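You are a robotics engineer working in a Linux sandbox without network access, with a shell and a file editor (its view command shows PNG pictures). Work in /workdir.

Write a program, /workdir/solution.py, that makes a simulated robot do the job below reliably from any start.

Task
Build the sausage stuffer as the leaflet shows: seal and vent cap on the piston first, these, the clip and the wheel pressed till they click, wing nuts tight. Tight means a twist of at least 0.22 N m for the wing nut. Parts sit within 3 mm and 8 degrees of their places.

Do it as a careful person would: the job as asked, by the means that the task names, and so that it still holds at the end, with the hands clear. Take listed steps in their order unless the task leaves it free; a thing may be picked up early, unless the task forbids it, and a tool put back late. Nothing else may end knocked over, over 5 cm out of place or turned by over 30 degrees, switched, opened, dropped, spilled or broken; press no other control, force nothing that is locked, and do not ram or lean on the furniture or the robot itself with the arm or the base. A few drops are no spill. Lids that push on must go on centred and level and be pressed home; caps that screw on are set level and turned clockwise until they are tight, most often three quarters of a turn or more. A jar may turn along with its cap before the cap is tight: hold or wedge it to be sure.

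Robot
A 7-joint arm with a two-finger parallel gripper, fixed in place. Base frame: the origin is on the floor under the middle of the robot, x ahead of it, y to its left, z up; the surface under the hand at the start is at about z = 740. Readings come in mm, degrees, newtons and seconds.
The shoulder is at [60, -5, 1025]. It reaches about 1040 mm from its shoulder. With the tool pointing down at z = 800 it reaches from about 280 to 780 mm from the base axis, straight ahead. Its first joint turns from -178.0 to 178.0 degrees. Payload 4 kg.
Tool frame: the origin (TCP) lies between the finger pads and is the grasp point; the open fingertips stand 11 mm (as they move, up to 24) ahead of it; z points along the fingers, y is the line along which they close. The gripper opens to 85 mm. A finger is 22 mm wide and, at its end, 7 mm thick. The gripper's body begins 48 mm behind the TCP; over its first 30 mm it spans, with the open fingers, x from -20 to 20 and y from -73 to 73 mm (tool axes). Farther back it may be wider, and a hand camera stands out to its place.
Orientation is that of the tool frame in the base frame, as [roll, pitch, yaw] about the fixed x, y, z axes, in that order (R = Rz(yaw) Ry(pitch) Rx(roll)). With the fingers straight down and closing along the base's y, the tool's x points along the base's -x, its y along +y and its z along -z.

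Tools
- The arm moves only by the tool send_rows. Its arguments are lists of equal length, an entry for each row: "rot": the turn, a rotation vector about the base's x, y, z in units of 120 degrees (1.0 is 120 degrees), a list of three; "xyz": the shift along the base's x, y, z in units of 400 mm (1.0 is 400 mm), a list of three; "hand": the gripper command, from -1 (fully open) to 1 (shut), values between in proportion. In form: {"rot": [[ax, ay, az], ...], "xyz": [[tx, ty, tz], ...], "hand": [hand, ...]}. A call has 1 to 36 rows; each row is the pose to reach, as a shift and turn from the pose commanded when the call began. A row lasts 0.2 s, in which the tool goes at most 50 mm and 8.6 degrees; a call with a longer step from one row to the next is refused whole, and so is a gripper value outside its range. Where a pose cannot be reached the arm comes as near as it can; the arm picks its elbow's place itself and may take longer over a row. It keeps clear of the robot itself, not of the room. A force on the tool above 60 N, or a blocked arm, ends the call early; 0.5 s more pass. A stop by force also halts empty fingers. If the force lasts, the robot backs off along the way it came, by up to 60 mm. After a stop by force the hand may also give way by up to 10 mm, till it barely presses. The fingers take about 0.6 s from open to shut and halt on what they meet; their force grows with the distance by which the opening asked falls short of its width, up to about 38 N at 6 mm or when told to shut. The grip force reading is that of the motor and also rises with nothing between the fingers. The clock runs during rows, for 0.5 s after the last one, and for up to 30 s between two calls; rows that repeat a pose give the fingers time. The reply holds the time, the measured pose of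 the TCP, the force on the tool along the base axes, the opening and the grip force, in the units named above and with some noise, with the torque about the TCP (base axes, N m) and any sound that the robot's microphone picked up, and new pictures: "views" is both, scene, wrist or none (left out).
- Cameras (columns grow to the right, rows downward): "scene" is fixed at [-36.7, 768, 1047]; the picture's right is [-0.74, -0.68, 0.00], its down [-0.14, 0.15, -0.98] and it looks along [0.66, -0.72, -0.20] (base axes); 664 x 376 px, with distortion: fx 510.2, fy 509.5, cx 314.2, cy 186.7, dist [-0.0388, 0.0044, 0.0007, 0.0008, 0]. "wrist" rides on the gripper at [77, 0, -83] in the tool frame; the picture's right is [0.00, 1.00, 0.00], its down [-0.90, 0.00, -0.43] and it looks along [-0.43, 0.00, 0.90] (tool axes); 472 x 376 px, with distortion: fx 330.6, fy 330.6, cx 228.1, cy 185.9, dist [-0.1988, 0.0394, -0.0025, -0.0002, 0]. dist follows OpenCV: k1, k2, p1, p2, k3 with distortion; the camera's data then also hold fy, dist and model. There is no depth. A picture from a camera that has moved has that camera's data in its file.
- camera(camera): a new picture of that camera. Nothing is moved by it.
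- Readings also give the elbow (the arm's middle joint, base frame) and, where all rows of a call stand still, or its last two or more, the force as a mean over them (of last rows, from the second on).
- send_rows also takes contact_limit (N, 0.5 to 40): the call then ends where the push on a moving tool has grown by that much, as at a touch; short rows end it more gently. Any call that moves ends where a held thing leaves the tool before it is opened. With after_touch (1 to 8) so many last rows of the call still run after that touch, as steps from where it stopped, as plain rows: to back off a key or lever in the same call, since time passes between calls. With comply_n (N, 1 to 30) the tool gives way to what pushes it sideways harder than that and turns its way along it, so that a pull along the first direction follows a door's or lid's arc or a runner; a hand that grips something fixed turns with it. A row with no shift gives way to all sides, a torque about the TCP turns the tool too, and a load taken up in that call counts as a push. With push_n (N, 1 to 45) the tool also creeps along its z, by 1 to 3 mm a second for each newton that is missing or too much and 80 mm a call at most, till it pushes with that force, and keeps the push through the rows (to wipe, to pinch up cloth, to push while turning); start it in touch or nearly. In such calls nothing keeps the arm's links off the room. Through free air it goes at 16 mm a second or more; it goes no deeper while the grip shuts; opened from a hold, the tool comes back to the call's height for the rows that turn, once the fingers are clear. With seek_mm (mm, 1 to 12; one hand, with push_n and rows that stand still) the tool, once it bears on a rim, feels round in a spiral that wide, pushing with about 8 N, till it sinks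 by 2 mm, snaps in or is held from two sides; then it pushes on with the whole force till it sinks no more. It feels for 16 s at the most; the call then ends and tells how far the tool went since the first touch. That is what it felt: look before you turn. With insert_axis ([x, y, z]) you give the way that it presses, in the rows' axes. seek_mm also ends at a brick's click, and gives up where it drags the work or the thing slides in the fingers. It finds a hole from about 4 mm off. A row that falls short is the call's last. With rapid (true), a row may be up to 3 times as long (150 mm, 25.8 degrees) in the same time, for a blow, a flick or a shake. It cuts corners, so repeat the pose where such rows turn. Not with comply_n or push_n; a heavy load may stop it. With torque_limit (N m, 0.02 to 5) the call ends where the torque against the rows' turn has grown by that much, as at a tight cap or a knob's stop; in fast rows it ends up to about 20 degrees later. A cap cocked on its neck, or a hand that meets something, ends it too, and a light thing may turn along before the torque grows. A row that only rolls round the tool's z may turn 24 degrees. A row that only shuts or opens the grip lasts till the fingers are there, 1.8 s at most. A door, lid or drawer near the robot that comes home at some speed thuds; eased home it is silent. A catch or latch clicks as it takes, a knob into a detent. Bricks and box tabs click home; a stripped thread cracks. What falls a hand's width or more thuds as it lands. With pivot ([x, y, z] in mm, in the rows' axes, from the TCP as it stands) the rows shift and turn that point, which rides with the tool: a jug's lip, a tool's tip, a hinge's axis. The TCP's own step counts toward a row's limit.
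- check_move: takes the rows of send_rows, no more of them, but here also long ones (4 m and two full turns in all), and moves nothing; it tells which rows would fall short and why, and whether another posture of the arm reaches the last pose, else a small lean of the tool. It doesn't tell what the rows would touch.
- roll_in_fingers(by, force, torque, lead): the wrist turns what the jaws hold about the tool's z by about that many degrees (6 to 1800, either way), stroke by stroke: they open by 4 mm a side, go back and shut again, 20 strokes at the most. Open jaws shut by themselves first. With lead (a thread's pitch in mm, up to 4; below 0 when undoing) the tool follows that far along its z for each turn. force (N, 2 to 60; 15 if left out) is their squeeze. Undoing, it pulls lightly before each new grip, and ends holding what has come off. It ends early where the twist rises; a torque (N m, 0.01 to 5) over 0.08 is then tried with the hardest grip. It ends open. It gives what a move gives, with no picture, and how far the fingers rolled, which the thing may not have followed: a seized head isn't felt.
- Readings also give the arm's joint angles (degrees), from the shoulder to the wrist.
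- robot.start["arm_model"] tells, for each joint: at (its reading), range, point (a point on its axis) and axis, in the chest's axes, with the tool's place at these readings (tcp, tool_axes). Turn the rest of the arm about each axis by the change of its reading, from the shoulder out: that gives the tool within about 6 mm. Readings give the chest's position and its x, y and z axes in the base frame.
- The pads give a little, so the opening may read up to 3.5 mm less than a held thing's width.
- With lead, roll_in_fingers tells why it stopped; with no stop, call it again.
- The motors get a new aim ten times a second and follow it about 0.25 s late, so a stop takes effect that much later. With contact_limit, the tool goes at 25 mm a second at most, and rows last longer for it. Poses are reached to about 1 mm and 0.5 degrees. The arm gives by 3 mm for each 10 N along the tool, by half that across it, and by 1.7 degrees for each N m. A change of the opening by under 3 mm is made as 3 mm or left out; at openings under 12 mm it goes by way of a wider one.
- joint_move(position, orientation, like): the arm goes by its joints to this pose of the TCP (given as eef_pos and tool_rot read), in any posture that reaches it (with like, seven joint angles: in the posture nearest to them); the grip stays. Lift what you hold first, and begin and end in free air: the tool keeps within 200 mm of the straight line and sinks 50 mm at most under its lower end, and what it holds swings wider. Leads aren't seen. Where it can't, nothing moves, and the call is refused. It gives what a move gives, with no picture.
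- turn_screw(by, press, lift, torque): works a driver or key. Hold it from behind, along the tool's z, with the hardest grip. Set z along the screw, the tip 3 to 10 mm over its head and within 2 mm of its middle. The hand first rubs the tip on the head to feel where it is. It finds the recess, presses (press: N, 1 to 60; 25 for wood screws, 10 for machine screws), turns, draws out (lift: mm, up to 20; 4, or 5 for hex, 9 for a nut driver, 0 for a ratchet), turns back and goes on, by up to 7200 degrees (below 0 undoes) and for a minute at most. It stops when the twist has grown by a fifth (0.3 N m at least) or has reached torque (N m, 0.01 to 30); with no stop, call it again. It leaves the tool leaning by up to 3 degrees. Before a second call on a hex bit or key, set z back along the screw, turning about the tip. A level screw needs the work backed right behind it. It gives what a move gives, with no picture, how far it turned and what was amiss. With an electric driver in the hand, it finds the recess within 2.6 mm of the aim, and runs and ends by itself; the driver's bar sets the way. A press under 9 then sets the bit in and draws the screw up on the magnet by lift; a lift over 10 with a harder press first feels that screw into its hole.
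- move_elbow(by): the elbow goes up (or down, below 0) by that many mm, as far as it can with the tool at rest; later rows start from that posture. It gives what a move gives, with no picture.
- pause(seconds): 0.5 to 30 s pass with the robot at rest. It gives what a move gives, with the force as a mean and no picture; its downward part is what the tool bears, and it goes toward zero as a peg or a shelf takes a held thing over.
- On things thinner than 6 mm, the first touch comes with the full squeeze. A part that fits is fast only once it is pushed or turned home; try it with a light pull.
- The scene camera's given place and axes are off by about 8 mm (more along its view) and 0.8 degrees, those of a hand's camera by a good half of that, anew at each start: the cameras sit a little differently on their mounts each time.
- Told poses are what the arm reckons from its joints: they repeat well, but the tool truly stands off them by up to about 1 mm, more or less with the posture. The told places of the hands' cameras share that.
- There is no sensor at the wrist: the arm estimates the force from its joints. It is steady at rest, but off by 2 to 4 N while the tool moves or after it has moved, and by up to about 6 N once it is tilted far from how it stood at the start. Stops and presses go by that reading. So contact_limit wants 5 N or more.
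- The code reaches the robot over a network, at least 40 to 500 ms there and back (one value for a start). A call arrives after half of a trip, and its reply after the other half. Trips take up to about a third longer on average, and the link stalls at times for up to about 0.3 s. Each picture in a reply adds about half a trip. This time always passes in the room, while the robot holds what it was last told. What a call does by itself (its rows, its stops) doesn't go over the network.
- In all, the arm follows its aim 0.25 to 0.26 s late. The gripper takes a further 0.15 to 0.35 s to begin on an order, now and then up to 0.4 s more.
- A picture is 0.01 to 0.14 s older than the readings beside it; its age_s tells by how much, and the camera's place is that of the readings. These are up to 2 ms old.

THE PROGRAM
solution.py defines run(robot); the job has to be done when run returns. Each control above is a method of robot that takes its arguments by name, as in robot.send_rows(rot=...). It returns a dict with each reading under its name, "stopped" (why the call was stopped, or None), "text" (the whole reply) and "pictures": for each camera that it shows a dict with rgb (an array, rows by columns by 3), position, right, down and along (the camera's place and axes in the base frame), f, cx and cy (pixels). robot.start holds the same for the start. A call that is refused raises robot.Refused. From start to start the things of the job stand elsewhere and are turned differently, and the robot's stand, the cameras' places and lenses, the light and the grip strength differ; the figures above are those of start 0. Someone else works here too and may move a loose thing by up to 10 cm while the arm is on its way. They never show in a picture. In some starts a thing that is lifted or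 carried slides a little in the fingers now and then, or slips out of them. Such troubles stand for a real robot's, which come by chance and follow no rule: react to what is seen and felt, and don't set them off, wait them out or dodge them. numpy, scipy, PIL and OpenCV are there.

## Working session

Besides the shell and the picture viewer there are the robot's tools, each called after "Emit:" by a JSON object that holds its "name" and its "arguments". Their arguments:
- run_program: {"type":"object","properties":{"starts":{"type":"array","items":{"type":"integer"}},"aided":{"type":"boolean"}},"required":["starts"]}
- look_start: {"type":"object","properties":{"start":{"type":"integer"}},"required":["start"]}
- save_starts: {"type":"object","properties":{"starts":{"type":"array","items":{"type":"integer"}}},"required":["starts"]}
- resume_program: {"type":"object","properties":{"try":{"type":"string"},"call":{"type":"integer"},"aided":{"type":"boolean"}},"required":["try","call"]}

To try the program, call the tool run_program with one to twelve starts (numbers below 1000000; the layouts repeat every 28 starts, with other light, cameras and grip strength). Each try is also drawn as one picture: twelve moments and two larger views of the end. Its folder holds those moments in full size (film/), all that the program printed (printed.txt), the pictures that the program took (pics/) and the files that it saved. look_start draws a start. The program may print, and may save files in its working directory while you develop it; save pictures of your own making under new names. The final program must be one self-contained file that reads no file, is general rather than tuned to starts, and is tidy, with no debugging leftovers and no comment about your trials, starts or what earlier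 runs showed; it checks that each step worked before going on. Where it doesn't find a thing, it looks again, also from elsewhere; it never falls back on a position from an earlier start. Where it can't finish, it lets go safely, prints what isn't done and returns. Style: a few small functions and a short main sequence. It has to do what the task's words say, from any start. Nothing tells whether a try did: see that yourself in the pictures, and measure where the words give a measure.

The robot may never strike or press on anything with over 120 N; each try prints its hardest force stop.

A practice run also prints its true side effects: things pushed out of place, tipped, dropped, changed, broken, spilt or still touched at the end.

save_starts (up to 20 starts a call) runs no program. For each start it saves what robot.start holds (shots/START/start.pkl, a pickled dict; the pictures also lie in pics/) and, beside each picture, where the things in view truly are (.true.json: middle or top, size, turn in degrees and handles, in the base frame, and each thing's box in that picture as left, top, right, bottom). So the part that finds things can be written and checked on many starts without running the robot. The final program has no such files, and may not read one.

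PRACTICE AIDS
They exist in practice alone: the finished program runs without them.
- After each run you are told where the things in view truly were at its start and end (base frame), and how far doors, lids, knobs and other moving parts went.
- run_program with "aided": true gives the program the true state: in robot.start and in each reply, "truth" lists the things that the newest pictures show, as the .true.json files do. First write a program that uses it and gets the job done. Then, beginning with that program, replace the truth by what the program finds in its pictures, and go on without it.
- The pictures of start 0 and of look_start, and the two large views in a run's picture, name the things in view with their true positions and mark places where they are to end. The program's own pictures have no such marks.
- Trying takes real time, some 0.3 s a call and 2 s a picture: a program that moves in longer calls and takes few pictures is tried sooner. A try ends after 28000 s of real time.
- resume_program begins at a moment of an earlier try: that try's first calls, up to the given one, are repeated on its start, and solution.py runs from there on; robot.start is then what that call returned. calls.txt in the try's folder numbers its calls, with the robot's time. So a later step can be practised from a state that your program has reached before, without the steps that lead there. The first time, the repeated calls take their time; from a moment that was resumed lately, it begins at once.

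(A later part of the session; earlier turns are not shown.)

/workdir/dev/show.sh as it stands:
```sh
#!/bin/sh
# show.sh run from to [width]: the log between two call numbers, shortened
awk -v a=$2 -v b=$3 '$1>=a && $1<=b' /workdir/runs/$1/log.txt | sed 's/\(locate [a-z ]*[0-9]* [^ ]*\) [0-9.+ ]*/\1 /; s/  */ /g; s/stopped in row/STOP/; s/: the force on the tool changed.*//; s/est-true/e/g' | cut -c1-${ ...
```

```bash
cd /workdir; ls; wc -l src/*.py; dev/show.sh 041_start0 177 296 200 | head -150
```

```text
__pycache__
build.sh
dev
embed.sh
old
pics
res.sh
runs
shots
solution.py
src
start0
tmp
  148 src/a_geometry.py
  191 src/b_robot.py
  174 src/c_parts.py
  172 src/d_vision.py
   61 src/e_search.py
   99 src/f_plan.py
  186 src/g_scene.py
  261 src/h_fitter.py
   26 src/i_main.py
 1318 total
 177 415 . [395.5 137.2 999.6 | 179.9 0.3 70.1] F (-0.2 -2.1 -0.3) Tz -0.06 gap 22.1 thud 
 177 415 DROPPED wing nut1 [395.5 137.2 999.6 | 179.9 0.3 70.1]
 177 415 recover
 177 415 find wing nut1
 181 423 locate wing nut1 0.59+0.33 [483.0 108.8 748.6 | -98.0 0.0 84.3] e (0.7 -0.3 0.3) yaw 84/-100 tilt 98
 197 468 locate wing nut1 0.60+0.34 [483.2 108.8 748.6 | -98.0 0.0 81.5] e (1.0 0.2 0.3) yaw 82/-100 tilt 98
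 197 468 shelve wing nut1
 197 468 pick wing nut1 grip(36)
 197 468 take wing nut1 grip(36)
 202 483 align wing nut1 d (0.1 -0.3 0.0 -0.0 -0.0 -1.8) m 0.48 [483.3 108.5 748.6 | -98.0 -0.0 79.7] e (1.1 0.2 0.3) yaw 80/-100 tilt 98
 211 496 TOOK gap 35.5 of 35.8 [469.6 110.8 763.6 | -179.9 -0.1 -10.4] (-0.6 0.0 -0.4 0.0 -0.1 -0.0)
 211 496 set_down [566.0 -156.9 748.6 | -98.0 0.0 -0.0]
 214 503 lower 17
 215 505 . [566.0 -143.3 763.5 | 180.0 -0.1 -89.9] F (-0.8 -0.6 4.8) Tz -0.02 gap 35.5 
 216 506 release
 218 509 right wing nut1
 218 509 find wing nut1
 223 517 locate wing nut1 0.65+0.30 [566.8 -156.8 748.6 | -98.0 0.0 1.1] e (0.6 0.5 0.3) yaw 1/180 tilt 98
 236 540 locate wing nut1 0.66+0.32 [566.9 -156.9 748.6 | -98.0 0.0 1.8] e (0.6 0.4 0.3) yaw 2/180 tilt 98
 236 540 shelve wing nut1
 236 540 pick wing nut1 grip(36)
 236 540 take wing nut1 grip(36)
 241 557 align wing nut1 d (-0.3 -0.1 0.0 0.0 -0.0 -1.0) m 0.61 [566.6 -157.0 748.6 | -98.0 -0.0 0.8] e (0.5 0.3 0.3) yaw 1/180 tilt 98
 247 566 TROUBLE the fingers missed the wing nut gap 26.4
 247 566 recover
 249 570 right wing nut1
 249 570 find wing nut1
 254 577 locate wing nut1 0.64+0.32 [571.0 -158.4 748.6 | -98.0 0.0 -4.4] e (1.7 -0.0 0.3) yaw -4/175 tilt 98
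 267 600 locate wing nut1 0.65+0.34 [571.0 -158.4 748.6 | -98.0 0.0 -3.9] e (1.6 -0.1 0.3) yaw -4/175 tilt 98
 267 600 shelve wing nut1
 267 600 pick wing nut1 grip(36)
 267 600 take wing nut1 grip(36)
 272 618 align wing nut1 d (-0.5 0.1 0.0 0.0 0.0 -0.7) m 0.62 [570.4 -158.3 748.6 | -98.0 0.0 -4.6] e (1.2 0.1 0.3) yaw -5/175 tilt 98
 275 624 TOOK gap 36.0 of 35.8 [572.1 -137.5 765.9 | -180.0 -37.5 -94.5] (-0.1 0.0 -0.1 -0.0 0.0 0.0)
 275 624 set_down [565.1 -146.4 743.0 | -23.0 0.0 -150.0]
 277 628 . [572.8 -138.9 974.0 | 176.0 -34.7 -83.8] F (-1.7 0.2 1.5) Tz 0.12 gap 24.4 thud the held thing left the tool; the commanded pose i 
 277 628 TROUBLE it slipped out of the fingers gap 24.4
 277 628 recover
 277 628 right wing nut1
 277 628 find wing nut1
 281 634 locate wing nut1 0.55+0.43 [666.3 -172.6 748.6 | -98.0 0.0 -110.5] e (1.1 0.2 0.3) yaw -110/71 tilt 98
 295 656 locate wing nut1 0.56+0.39 [666.2 -173.1 748.6 | -98.0 0.0 -107.8] e (1.1 0.0 0.3) yaw -108/71 tilt 98
 295 656 shelve wing nut1
 295 656 TROUBLE the wing nut cannot be gripped gap 85.2
 295 656 recover
```

```bash
cd /workdir; cat src/a_geometry.py src/b_robot.py src/c_parts.py
```

```text
"""Builds the sausage stuffer: finds each part with the hand camera, carries it to its seat and checks it."""
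from dataclasses import dataclass, field
from functools import cache, cached_property, partial
from itertools import cycle, islice, pairwise, product

import cv2
import numpy as np
from numpy.linalg import inv, norm
from scipy.spatial.transform import Rotation


class Trouble(Exception):
    """A step did not work out."""


# ---------------------------------------------------------------- poses (4 x 4; mm and degrees)

def frame(at=(0, 0, 0), rpy=(0, 0, 0)):
    pose = np.eye(4)
    pose[:3, :3], pose[:3, 3] = Rotation.from_euler('xyz', rpy, degrees=True).as_matrix(), at
    return pose


def twist(step):
    """The pose of a shift (first three numbers) and a rotation vector (last three)."""
    pose = np.eye(4)
    pose[:3, :3], pose[:3, 3] = Rotation.from_rotvec(step[3:], degrees=True).as_matrix(), step[:3]
    return pose


def change(old, new):
    """The shift and rotation vector, in base axes, that lead from one pose to another."""
    turn = Rotation.from_matrix(new[:3, :3] @ old[:3, :3].T).as_rotvec(degrees=True)
    return np.r_[new[:3, 3] - old[:3, 3], turn]


def moved(pose, step):
    """The pose shifted, and turned about its own origin, in base axes."""
    new = twist(step) @ pose
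    new[:3, 3] = pose[:3, 3] + step[:3]
    return new


def put(pose, points):
    return np.asarray(points) @ pose[:3, :3].T + pose[:3, 3]


def up(pose, height):
    return frame((0, 0, height)) @ pose


def spin(angle):
    return frame(rpy=(0, 0, angle))


def hand(yaw, tilt):
    """The fingers point down, tilted toward the heading yaw; the camera is on that side."""
    return frame(rpy=(180, -tilt, yaw))


def heading(x, y, *_):
    return np.degrees(np.arctan2(y, x))


def grid(*axes):
    return np.stack(np.meshgrid(*axes, indexing='ij'), -1)


# ---------------------------------------------------------------- shapes

def lathe(profile, at=(0, 0), sides=24, arc=(0, 360)):
    a = np.radians(np.linspace(*arc, sides + 1))
    return np.array([np.c_[at[0] + r * np.cos(a), at[1] + r * np.sin(a), 0 * a + z] for r, z in profile])


def tube(inner, outer, z0, z1, **more):
    return lathe([(inner, z0), (outer, z0), (outer, z1), (inner, z1), (inner, z0)], **more)


def prism(corners, z0, z1):
    rim = np.array([*corners, corners[0]], float)
    hub = 0 * rim + rim[:-1].mean(0)
    return np.array([np.c_[xy, 0 * xy[:, 0] + z] for xy, z in ((hub, z0), (rim, z0), (rim, z1), (hub, z1))])


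def box(x0, x1, y0, y1, z0, z1, r=0):
    (x0, x1), (y0, y1) = sorted((x0, x1)), sorted((y0, y1))
    centres = (x1 - r, y1 - r), (x0 + r, y1 - r), (x0 + r, y0 + r), (x1 - r, y0 + r)
    return prism([(x + r * np.cos(a), y + r * np.sin(a)) for k, (x, y) in enumerate(centres)
                  for a in (k + np.linspace(0, 1, 5 if r else 1)) * np.pi / 2], z0, z1)


def turned(solid, rpy, at=(0, 0, 0)):
    return put(frame(at, rpy), solid)


class Mesh:
    """Solids made of four-sided faces, which can tell their visible edges and what they hide."""

    def __init__(self, *solids, clear=False):
        self.solids, self.clear = solids, clear
        quads, edges, sides = [], [], []
        for solid in solids:
            q = np.stack([solid[:-1, :-1], solid[:-1, 1:], solid[1:, 1:], solid[1:, :-1]], 2)
            index = sum(map(len, quads)) + np.arange(q[..., 0, 0].size).reshape(q.shape[:2])
            quads.append(q.reshape(-1, 4, 3))
            edges += [q[:, :, :2].reshape(-1, 2, 3), q[:, :, ::3].reshape(-1, 2, 3)]
            sides += [np.c_[index.ravel(), np.roll(index, 1, axis).ravel()] for axis in (0, 1)]
        self.quads, self.edges, self.sides = np.vstack(quads), np.vstack(edges), np.vstack(sides)
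        self.corners = self.quads.reshape(-1, 3)
        self.bounds = grid(*zip(self.corners.min(0), self.corners.max(0))).reshape(-1, 3)
        normals = np.cross(self.quads[:, 2] - self.quads[:, 0], self.quads[:, 3] - self.quads[:, 1])
        self.normals = normals / norm(normals, axis=1, keepdims=True)
        self.lengths = norm(self.edges[:, 1] - self.edges[:, 0], axis=1)
        self.sharp = self.normals[self.sides].prod(1).sum(1) < 0.8

    @cache
    def surface(self, spacing):
        points = []
        for a, b, c, d in self.quads:
            spans = max(norm(b - a), norm(c - d)), max(norm(d - a), norm(c - b))
            s, t = grid(*(np.linspace(0, 1, int(span / spacing) + 2) for span in spans)).reshape(-1, 2, 1).swapaxes(0, 1)
            points.append((1 - t) * (a + s * (b - a)) + t * (d + s * (c - d)))
        return np.vstack(points)

    def facing(self, eye):
        return ((eye - self.quads[:, 0]) * self.normals).sum(1) > 0

    def outline(self, eye, spacing):
        """Points along the silhouette and the sharp edges that face the eye, and the edges' directions."""
        front = self.facing(eye)[self.sides]
        shown = np.flatnonzero((front[:, 0] != front[:, 1]) | self.sharp & (front.any(1) | self.clear))
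        ends = np.cumsum(self.lengths[shown])
        marks = np.arange(spacing / 2, ends[-1], spacing)
        which = np.searchsorted(ends, marks)
        a, b = self.edges[shown[which]].swapaxes(0, 1)
        along = (b - a) / norm(b - a, axis=1, keepdims=True)
        return b - along * (ends[which] - marks)[:, None], along

    def hides(self, eye, points):
        front = self.facing(eye) & (not self.clear)
        rays, normals, points = self.quads[front] - eye, self.normals[front], points - eye
        behind = points @ normals.T < (normals * rays[:, 0]).sum(1) - 0.4
        for k in range(4):
            behind &= points @ np.cross(rays[:, k], rays[:, k - 1]).T >= -1e-3
        return behind.any(1)


# ---------------------------------------------------------------- the robot

TABLE = 740
CRUISE = TABLE + 205                     # the hand and its load travel above this height
SHOULDER = np.array([60, 0, 1025])
UPPER_ARM, FOREARM, WRIST = 420.8, 314.4, 309.6
LENS, LENS_AXIS = np.array([77, 0, -83]), np.array([-0.43, 0, 0.903])
OPEN = 85


def fingertip(gap):
    """How far the fingertips stand ahead of the TCP at that opening."""
    return np.sqrt(57.15 ** 2 - (gap / 2 - 6.2) ** 2) - 33.15


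@cache
def gripper(gap, whole=True):
    """The hand in the tool frame; if not whole, only what the hand camera sees of it."""
    z, y = fingertip(gap), gap / 2
    outlines = [(11.3, [(y, z), (y, z - 38), (y + 7, z - 38), (y + 7, z)]),
                (11.3, [(y + 7, z - 1), (y + 7, z - 38), (y + 15, z - 34), (y + 13, z - 12)]),
                (14, [(y + 15, z - 33), (y + 4, z - 42), (y + 22, z - 58), (y + 32, z - 49)]),
                (20, [(y + 10, z - 37), (y + 1, z - 42), (8, -74), (19, -82), (y + 14, z - 47)]),
                (14, [(y + 32, z - 49), (y + 20, z - 52), (30, -90), (68, -92)])]
    fingers = [turned(prism(outline, -half, half), (90, 0, yaw)) for half, outline in outlines for yaw in (90, -90)]
    body = [box(-20, 20, -45, 45, -100, -50), box(-40, 40, -40, 40, -145, -100), box(-62, -28, -15, 15, -120, -82),
            box(35, 98, -16, 16, -125, -80), box(-46, 46, -46, 46, -355, -145), box(40, 80, -47, 47, -170, -135)]
    return Mesh(*fingers, *body * whole)


def wrist(pose):
    return put(pose, (0, 0, -WRIST)) - SHOULDER


def joints(pose, like=np.zeros(7)):
    """The joint angles that reach the pose with the elbow up and the wrist as near to the given angles as can be."""
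    x, y, z = wrist(pose)
    span = np.clip(norm((x, y, z)), UPPER_ARM - FOREARM + 1, UPPER_ARM + FOREARM - 1)
    bend = np.degrees(np.arccos((span ** 2 - UPPER_ARM ** 2 - FOREARM ** 2) / (2 * UPPER_ARM * FOREARM)))
    lift = np.degrees(np.arccos((span ** 2 + UPPER_ARM ** 2 - FOREARM ** 2) / (2 * span * UPPER_ARM)))
    swing, lean = heading(x, y), heading(z, np.hypot(x, y)) - lift
    rest = frame(rpy=(0, lean + bend, swing)).T @ pose
    tilt = heading(rest[2, 2], norm(rest[:2, 2]))
    ways = [np.array([swing, lean, 0, bend, -heading(*side * rest[:, 2]), side * tilt, heading(*side * rest[2, :2])]) for side in (1, -1)]
    return min(ways, key=lambda q: norm((q - like)[4:] * (1.5, 0, 1)))


def posture(q):
    """The pose of the tool at these joint angles."""
    upper = frame(SHOULDER, (0, q[1], q[0])) @ frame((0, 0, UPPER_ARM), (0, 0, -q[2]))
    lower = frame(rpy=(0, q[3], 0)) @ frame((0, 0, FOREARM), (0, 0, -q[4]))
    return upper @ lower @ frame(rpy=(0, q[5], 0)) @ frame((0, 0, WRIST), (0, 0, 180 - q[6]))


def strain(pose, above):
    """How near the arm gets to its limits on the way down to the pose; 1 or more is out of reach."""
    top = joints(above)
    return (abs(np.array([top, joints(pose, top)])[:, 3:] - (81, 0, 0, 0)) / (59, 150, 110, 160)).max()


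def cruising(pose, load=None):
    """The pose raised until the hand and its load (points in the tool frame) are above all parts."""
    points = gripper(0).corners if load is None else np.vstack([gripper(0).corners, load])
    return up(pose, max(0, CRUISE - put(pose, points)[:, 2].min()))


def drawn_in(pose):
    """The pose drawn toward the robot as far as the arm's length demands."""
    x, y, z = wrist(pose)
    excess = max(0, 1 - np.sqrt(722 ** 2 - z ** 2) / np.hypot(x, y))
    return frame((-x * excess, -y * excess, 0)) @ pose


class Arm:
    """Moves the robot; all steps are reckoned from the measured pose."""

    def __init__(self, robot):
        self.robot, self.opening, self.clicks = robot, OPEN, 0
        self.load = None                 # the points of the held part, in the tool frame
        self.note(robot.start)

    def note(self, reply):
        """Takes in the robot's reply and tells why the call was stopped, if it was."""
        self.reply, self.pose, self.gap = reply, frame(reply['eef_pos'], reply['tool_rot']), reply['finger_gap']
        self.angles, self.force = np.array(reply['joint angles']), np.array(reply.get('mean force', reply['contact_force']))
        self.torque = reply['ft_torque'][2]
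        self.clicks += any(sound in reply.get('heard', '') for sound in ('snap', 'click'))
        emptied = 'left the tool' in (reply['stopped'] or '')
        if self.load is not None and (emptied or self.gap < self.opening + 2):
            self.load = None
            raise Trouble('it slipped out of the fingers')
        return None if emptied else reply['stopped']

    def picture(self):
        return self.robot.camera(camera='wrist')['pictures']['wrist']

    def rows(self, steps, **options):
        steps = np.array(steps, float)
        return self.note(self.robot.send_rows(xyz=(steps[:, :3] / 400).tolist(), rot=(steps[:, 3:] / 120).tolist(),
                                              hand=[1 - 2 * self.opening / OPEN] * len(steps), **options))

    def shift(self, step, pace=40, sweep=6, **options):
        """Goes straight by that step, at most pace mm and sweep degrees a row; tells why it stopped early, if so."""
        count = int(max(norm(step[:3]) / pace, norm(step[3:]) / sweep)) + 1
        for done in range(0, count, 34):
            marks = np.arange(1, min(34, count - done) + 1)
            if self.rows(np.outer([*marks, marks[-1]], step) / count, **options):
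                return self.reply['stopped']

    def move(self, pose, **options):
        for _ in range(3):
            if self.shift(change(self.pose, pose), **options):
                raise Trouble('the hand met something')
            if norm(change(self.pose, pose)) < 3:
                return
        if norm(change(self.pose, pose)) > 5:
            raise Trouble('a pose was out of reach')

    def settle(self, pose, point=(0, 0, 0), **options):
        """Moves to the pose again and again, as the joints stick a little, until that point of the tool is just there."""
        for tolerance in np.linspace(0.25, 0.7, 10):
            self.move(pose, **options)
            if norm((put(self.pose, point) - put(pose, point)) * (1, 1, 0.4)) < tolerance:
                return

    def aloft(self, q):
        return drawn_in(cruising(posture(q), self.load))

    def hop(self, pose, like):
        """Goes to the pose by the joints or, if that is refused, in short straight steps along the same way."""
        angles = Rotation.from_matrix(pose[:3, :3]).as_euler('xyz', degrees=True)
        try:
            reply = self.robot.joint_move(position=pose[:3, 3].tolist(), orientation=angles.tolist(), like=like.tolist())
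        except self.robot.Refused:
            for q in np.linspace(self.angles, like, 7)[1:-1]:
                self.move(self.aloft(q))
            return self.move(pose)
        if self.note(reply):
            raise Trouble('the arm met something')

    def rise(self):
        """Goes straight up until the hand and its load are above all parts."""
        top = drawn_in(cruising(self.pose, self.load))
        if top[2, 3] > self.pose[2, 3] + 2:
            self.move(top)

    def travel(self, pose):
        """Goes straight up, across by the joints, and straight down to the pose."""
        self.rise()
        end = drawn_in(cruising(pose, self.load))
        now, then = self.angles, joints(end)
        hops = int(np.max(np.abs(then - now) / (45, 35, 60, 45, 50, 40, 170))) + 1
        for q in np.linspace(now, then, hops + 1)[1:-1]:
            self.hop(self.aloft(q), q)
        self.hop(end, then)
        self.move(pose)

    def grip(self, opening):
        opening = np.clip(opening, 0, OPEN)
        if opening != self.opening:
            self.opening = opening
            self.rows(np.zeros((3, 6)))

    def lower(self, depth):
        """Goes down slowly by that depth, or until it touches something."""
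        self.shift((0, 0, -depth, 0, 0, 0), pace=2, contact_limit=6)

    def bear(self, force, free):
        """Pushes straight down with that force, or until something clicks; free is the reading in free air."""
        clicks = self.clicks
        for _ in range(14):
            excess = self.force - free - (0, 0, force)
            if self.clicks > clicks or abs(excess[2]) < 1.5:
                break
            step = np.clip(excess * (0.2, 0.2, 0.6), (-1, -1, -4), (1, 1, 6))
            self.rows([[*step, 0, 0, 0]] * 3)

    def feel(self):
        """Feels round for the hole, bearing on its rim, and pushes in."""
        self.rows(np.zeros((3, 6)), push_n=8, seek_mm=4, insert_axis=[0, 0, -1])

    def wring(self, torque):
        """Turns clockwise in small steps until the twist reads that much at rest; tells whether it came to that."""
        for _ in range(15):
            self.rows([[0, 0, 0, 0, 0, -2.5]] * 3)
            if self.torque > torque:
                return True

    def turn(self, angle, sweep, **options):
        """Turns clockwise about the vertical, at most sweep degrees a row; tells why it stopped early, if so."""
        return self.shift((0, 0, 0, 0, 0, -angle), sweep=sweep, **options)
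# ---------------------------------------------------------------- the kit

@dataclass(eq=False)
class Grip:
    pose: np.ndarray                     # of the tool, in the part's frame
    width: float
    cost: float


def grips(width, spot, depth, yaws, tilts, rest=np.eye(4)):
    """Grips on a resting part whose pads reach down to the spot (turned by the yaw) and bear on depth mm above it."""
    pad = grid(np.arange(-11, 12), [0], fingertip(width) - np.arange(38)).reshape(-1, 3)
    found = []
    for yaw, tilt in product(yaws, tilts):
        points = put(hand(0, tilt), pad)
        low = points[:, 2].min()
        x, y, _ = points[points[:, 2] < low + depth].mean(0)
        pose = inv(rest) @ spin(yaw) @ frame(np.subtract(spot, (x, y, low))) @ hand(0, tilt)
        found.append(Grip(pose, width, abs(tilt - tilts[0]) / 40))
    return found


@dataclass(eq=False)
class Part:
    name: str
    mesh: Mesh
    colour: tuple
    grips: list                          # grips that can seat it
    spares: list = ()                    # further grips, good for moving it on the table
    tamps: list = ()                     # for a part that clicks: ways to press on it with the fingertips
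    rest: np.ndarray = field(default_factory=frame)      # its pose when it lies at the table's origin
    marks: list = ()                     # details that tell which way a round part faces
    ways: list = (0,)                    # the turns about the vertical in which it can go on its seat
    host: 'Part' = None
    seat: np.ndarray = None              # its place in the host's frame
    hovers: tuple = ()                   # the heights above its seat at which it is lined up
    jam: float = 0                       # if it stops higher above its seat than this, it has not gone in
    short: float = 0                     # how far above its seat the fingers have to let go of it
    feels: bool = False                  # whether the grip on it is firm enough to feel for the seat
    push: float = 0                      # the force with which the grip presses it home


# Colours are ranges of redness, blueness and brightness, as logarithms relative to the table's.
GREEN = (-0.08, 0.08), (-0.09, 0.08), (-1.3, 0.6)
RED = (0.25, 3), (-0.2, 0.5), (-3, 0.6)
ORANGE = (0.35, 1.2), (-1.5, -0.2), (-1.3, 0.5)
BLUE = (-1, 0.05), (0.25, 1.2), (-1.5, 0.5)
WHITE = (0.07, 0.27), (0.03, 0.25), (0, 1.5)
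BLACK = (0.04, 0.3), (0.04, 0.3), (-2.5, 0)
STEEL = (0.06, 0.27), (0.04, 0.27), (-1.5, 1.5)
GLASS = (0.04, 0.17), (0.04, 0.17), (-0.7, 0.3)

ROUND = range(0, 360, 15)
LEANING = 0, 20, 40
CAP_REST, NOZZLE_REST = frame((8, 0, 6.3), (0, -90, 0)), frame((0, 0, 15.7), (8, 0, 0))
WING = (7, 2), (13.4, 5.1), (17.9, 14.8), (16.4, 18.9), (10.9, 18.5), (7, 10.7)
STUB = tube(0, 2.8, 19.1, 27, at=(19.4, 0))[:4]
THIMBLE = lathe([(0, 10), (3.2, 10), (3.2, 0), (5.8, 0), (6.4, 13.4), (5.8, 14.7), (4.3, 15.6), (0, 16)])
OUTLET = turned(tube(7, 10.7, 39, 49.7), (90, 0, 0), (0, 0, 18))

STAND = Part(
    'stand', Mesh(box(-84.1, 84.1, -69.7, 51.1, 2.3, 13.1, 13), tube(40, 44.2, 13.1, 23, sides=40, arc=(-71, 251)),
                  box(-10.1, 10.1, -69.7, -56.2, 13.1, 22.3),
                  *(solid for s in (1, -1) for solid in (
                      box(s * 16.8, s * 21.9, -63.5, -47.6, 13.1, 49.3), box(s * 12.8, s * 16.8, -50.3, -47.6, 13.1, 44.3),
                      box(s * 10.4, s * 16.8, -63.5, -56.2, 13.1, 44.3),
                      lathe([(0, 13.1), (7, 13.1), (7, 141.6), (3.8, 141.6), (3.8, 169), (0, 169)], (s * 62, 0))))),
    RED, grips(44, (-55.5, 0, 22), 26, [90], (25, 35, 15, 45)))
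PISTON = Part(
    'piston', Mesh(lathe([(0, 0), (35.3, 0), (35.3, 8.4), (27.9, 8.4), (27.9, 19.1), (0, 19.1)], sides=48), STUB,
                   lathe([(0, 19.1), (5.8, 19.1), (5.8, 152.3), (4.1, 152.3), (4.1, 164), (0, 164)])),
    WHITE, grips(11.6, (0, 0, 124), 28, ROUND, (15, 0, 30, 45)), marks=[Mesh(STUB), Mesh(turned(THIMBLE, (0, 0, 0), (19.4, 0, 21)))],
    host=STAND, seat=frame((0, 0, 19)), hovers=(122,), jam=12, feels=True, push=15)
SEAL = Part(
    'seal', Mesh(tube(29.9, 35.3, 0, 9.5, sides=48)),
    ORANGE, [grip for y in (32.5, -32.5) for grip in grips(5.4, (0, y, 3), 6.5, ROUND, [50])],
    spares=grips(5.4, (0, 32.5, 2), 7.5, ROUND, LEANING), tamps=grips(59, (0, 0, 9.5), 1, ROUND, (56, 62)), ways=ROUND,
    host=PISTON, seat=frame((0, 0, 9)), hovers=(170, 25), jam=14, short=8.5)
CAP = Part(
    'vent cap', Mesh(THIMBLE),
    BLUE, grips(12.6, (-4, 0, 1.2), 8, [0], [55], CAP_REST) + grips(12.6, (4.5, 0, 1.2), 8, [180], [-42], CAP_REST),
    spares=grips(12.6, (0, 0, 1.5), 9, (0, 180), LEANING, CAP_REST) + grips(16, (0, 0, 1.5), 9, (90, 270), LEANING, CAP_REST),
    tamps=grips(0, (-2.5, 0, 16), 1, (165, 180, 195), (60, 65)), rest=CAP_REST, ways=range(-30, 31, 15),
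    host=PISTON, seat=frame((19.4, 0, 20)), hovers=(24, 13), jam=5.8, short=4)
BARREL = Part(
    'barrel', Mesh(lathe([(0, 0), (38.8, 0), (38.8, 115), (35.8, 115), (35.8, 5), (0, 5)], sides=48), OUTLET, clear=True),
    GLASS, grips(78, (0, 0, 87), 28, ROUND, (0, 15, 30, 45)), marks=[Mesh(OUTLET)],
    host=STAND, seat=frame((0, 0, 14)), hovers=(50,), jam=4, feels=True, push=8)
NOZZLE = Part(
    'nozzle', Mesh(turned(box(-15.7, 15.7, -15.5, 15.5, -1.9, 1.9), (90, 0, 0)),
                   turned(lathe([(0, 1.9), (9.6, 1.9), (6.7, 70), (0, 70)]), (90, 0, 0))),
    WHITE, grips(17.6, (-29, 0, 3), 14, [90], (25, 35, 45), NOZZLE_REST),
    spares=grips(17.6, (-29, 0, 3), 14, [90], (10, -10), NOZZLE_REST) + grips(17.6, (29, 0, 3), 14, [270], LEANING, NOZZLE_REST),
    rest=NOZZLE_REST, host=STAND, seat=frame((0, -53.7, 31.5)), hovers=(46, 37), jam=8, push=8)
CLIP = Part(
    'clip', Mesh(box(-25.5, 25.5, -7.8, 7.8, 12, 16.2), *(box(s * 23, s * 25.5, -7.8, 7.8, 0, 12) for s in (1, -1))),
    BLACK, grips(51.5, (0, 0, 2), 14, (90, 270), (35, 45)),
    spares=grips(15.6, (0, 0, 3), 13, (0, 180), LEANING) + grips(51.5, (0, 0, 2), 14, (90, 270), (0, 15)),
    tamps=grips(0, (0, 0, 16.2), 1, (90, 270), (35, 45)), ways=(0, 180),
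    host=STAND, seat=frame((0, -55.5, 39)), hovers=(25,), jam=6.5, feels=True, push=33)
CROSSHEAD = Part(
    'crosshead', Mesh(box(-76, 76, -13.8, 13.8, 0, 14, 9), tube(7.2, 12.9, 14, 22),
                      *(tube(4.5, 4.51, 14, 14.01, at=(x, 0), sides=16) for x in (62, -62))),
    RED, grips(27.6, (0, 0, 3), 11, (0, 180), (0, 15, 30)), spares=grips(27.6, (0, 0, 3), 11, (0, 180), [45]), ways=(0, 180),
    host=STAND, seat=frame((0, 0, 142)), hovers=(52,), jam=7, feels=True, push=8)
NUTS = [Part(
    'wing nut', Mesh(lathe([(4, 0), (7.7, 0), (7.2, 10.7), (4, 10.7), (4, 0)]),
                     *(turned(prism(WING, -1.6, 1.6), (90, 0, yaw)) for yaw in (0, 180))),
    STEEL, grips(15.2, (0, 0, 2), 9, (0, 180), [0]),
    spares=grips(15.2, (0, 0, 2), 9, (0, 180), (20, 40)) + grips(35.8, (0, 0, 4), 14, (90, 270), LEANING), ways=ROUND,
    host=STAND, seat=frame((x, 0, 156)), hovers=(26,), jam=10.5, feels=True, push=4) for x in (62, -62)]
WHEEL = Part(
    'wheel', Mesh(lathe([(4.8, 12), (4.8, 0), (11, 0), (11, 12)]),
                  lathe([(0, 12), (29.6, 12.5), (29.6, 21.5), (26, 24), (0, 25)], sides=10)),
    BLACK, grips(57.5, (0, 0, 10), 12, range(0, 360, 36), (0, 15, 30)), spares=grips(57.5, (0, 0, 10), 12, range(0, 360, 36), [45]),
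    tamps=grips(0, (0, 0, 25), 1, ROUND, (0, 15, 30)), ways=ROUND[::2],
    host=STAND, seat=frame((0, 0, 171)), hovers=(24,), jam=6.5, feels=True, push=28)
KIT = [STAND, SEAL, CAP, BARREL, NOZZLE, CLIP, PISTON, CROSSHEAD, *NUTS, WHEEL]


def clears(grip, part):
    """Tells whether the hand's body keeps off the part in that grip."""
    x, _, z = put(inv(grip.pose), part.mesh.surface(3)).T
    return not ((z < -42) & (abs(x) < 26) | (z < -74) & (abs(x - 18) < 86)).any()


class Fall:
    """Another way in which a part can lie. Turning it by that angle about y is a step back to its usual rest."""

    def __init__(self, part, rpy, turn, width, x, z, depth, rolls=(0,)):
        def laid(angle):
            pose = frame(rpy=(0, angle, 0)) @ frame(rpy=rpy)
            points = put(pose, part.mesh.corners)
            return frame(-points.min(0) - np.ptp(points, axis=0) * (0.5, 0.5, 0)) @ pose

        def leaning(forward, backward):
            return grips(width, (x, 0, z), depth, [0], forward, self.rest) + grips(width, (-x, 0, z), depth, [180], backward, self.rest)
        self.part, self.rest, self.onto = part, laid(0), laid(turn)
        self.turns = leaning([max(turn / 2, turn - 45)], [-min(turn / 2, 45)])
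        self.holds = [Grip(spin(roll) @ grip.pose, width, grip.cost + abs(roll) / 40) for roll in rolls
                      for grip in leaning(*[(0, 15, -15, 30, -30, 45, -45)] * 2) if clears(grip, part)]


FALLS = [Fall(CAP, (0, 0, 180), 60, 12.6, -3, 1.5, 11),
         Fall(BARREL, (0, -90, 0), 90, 78, -40, 28, 15, (0, 20, -20)),
         Fall(BARREL, (0, 180, 145), 90, 78, -5, 87, 28),
         Fall(NOZZLE, (-90, 0, 90), 98, 17, -7.5, 20, 12),
         Fall(CLIP, (-90, 0, 90), 90, 51.5, -9.5, 1.5, 14),
         Fall(CLIP, (180, 0, 90), 90, 51.5, -9.5, 1.5, 14),
         Fall(PISTON, (0, -101.5, 0), 101.5, 11.6, 10, 12, 15, (0, 20, -20)),
         Fall(CROSSHEAD, (-90, 0, 90), 60, 25.8, -18.5, 2.5, 11),
         Fall(CROSSHEAD, (0, 180, 0), 105, 27.6, 0, 8, 13),
         *(Fall(nut, (-98, 0, 90), 75, 35.8, -5.5, 1.2, 8) for nut in NUTS),
         Fall(WHEEL, (0, -37, 0), 37, 57.5, 0, 11, 18),
         Fall(WHEEL, (0, 180, 0), 105, 57.5, 0, 1.5, 11)]


def rests(part):
    """The part's pose at the table's origin after each of its falls, and after none."""
    return {None: part.rest} | {fall: fall.rest for fall in FALLS if fall.part is part}


def ends(part, pose):
    """The pose, and the same with the part turned end for end."""
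    return pose, pose @ frame((0, 0, part.mesh.corners[:, 2].max()), (180, 0, 0))


@cache
def joined(part, fitted):
    """The part's mesh with those of the fitted parts that sit on it."""
    riders = [put(rider.seat, solid) for rider in fitted if rider.host is part for solid in joined(rider, fitted).solids]
    return Mesh(*part.mesh.solids, *riders) if riders else part.mesh
```

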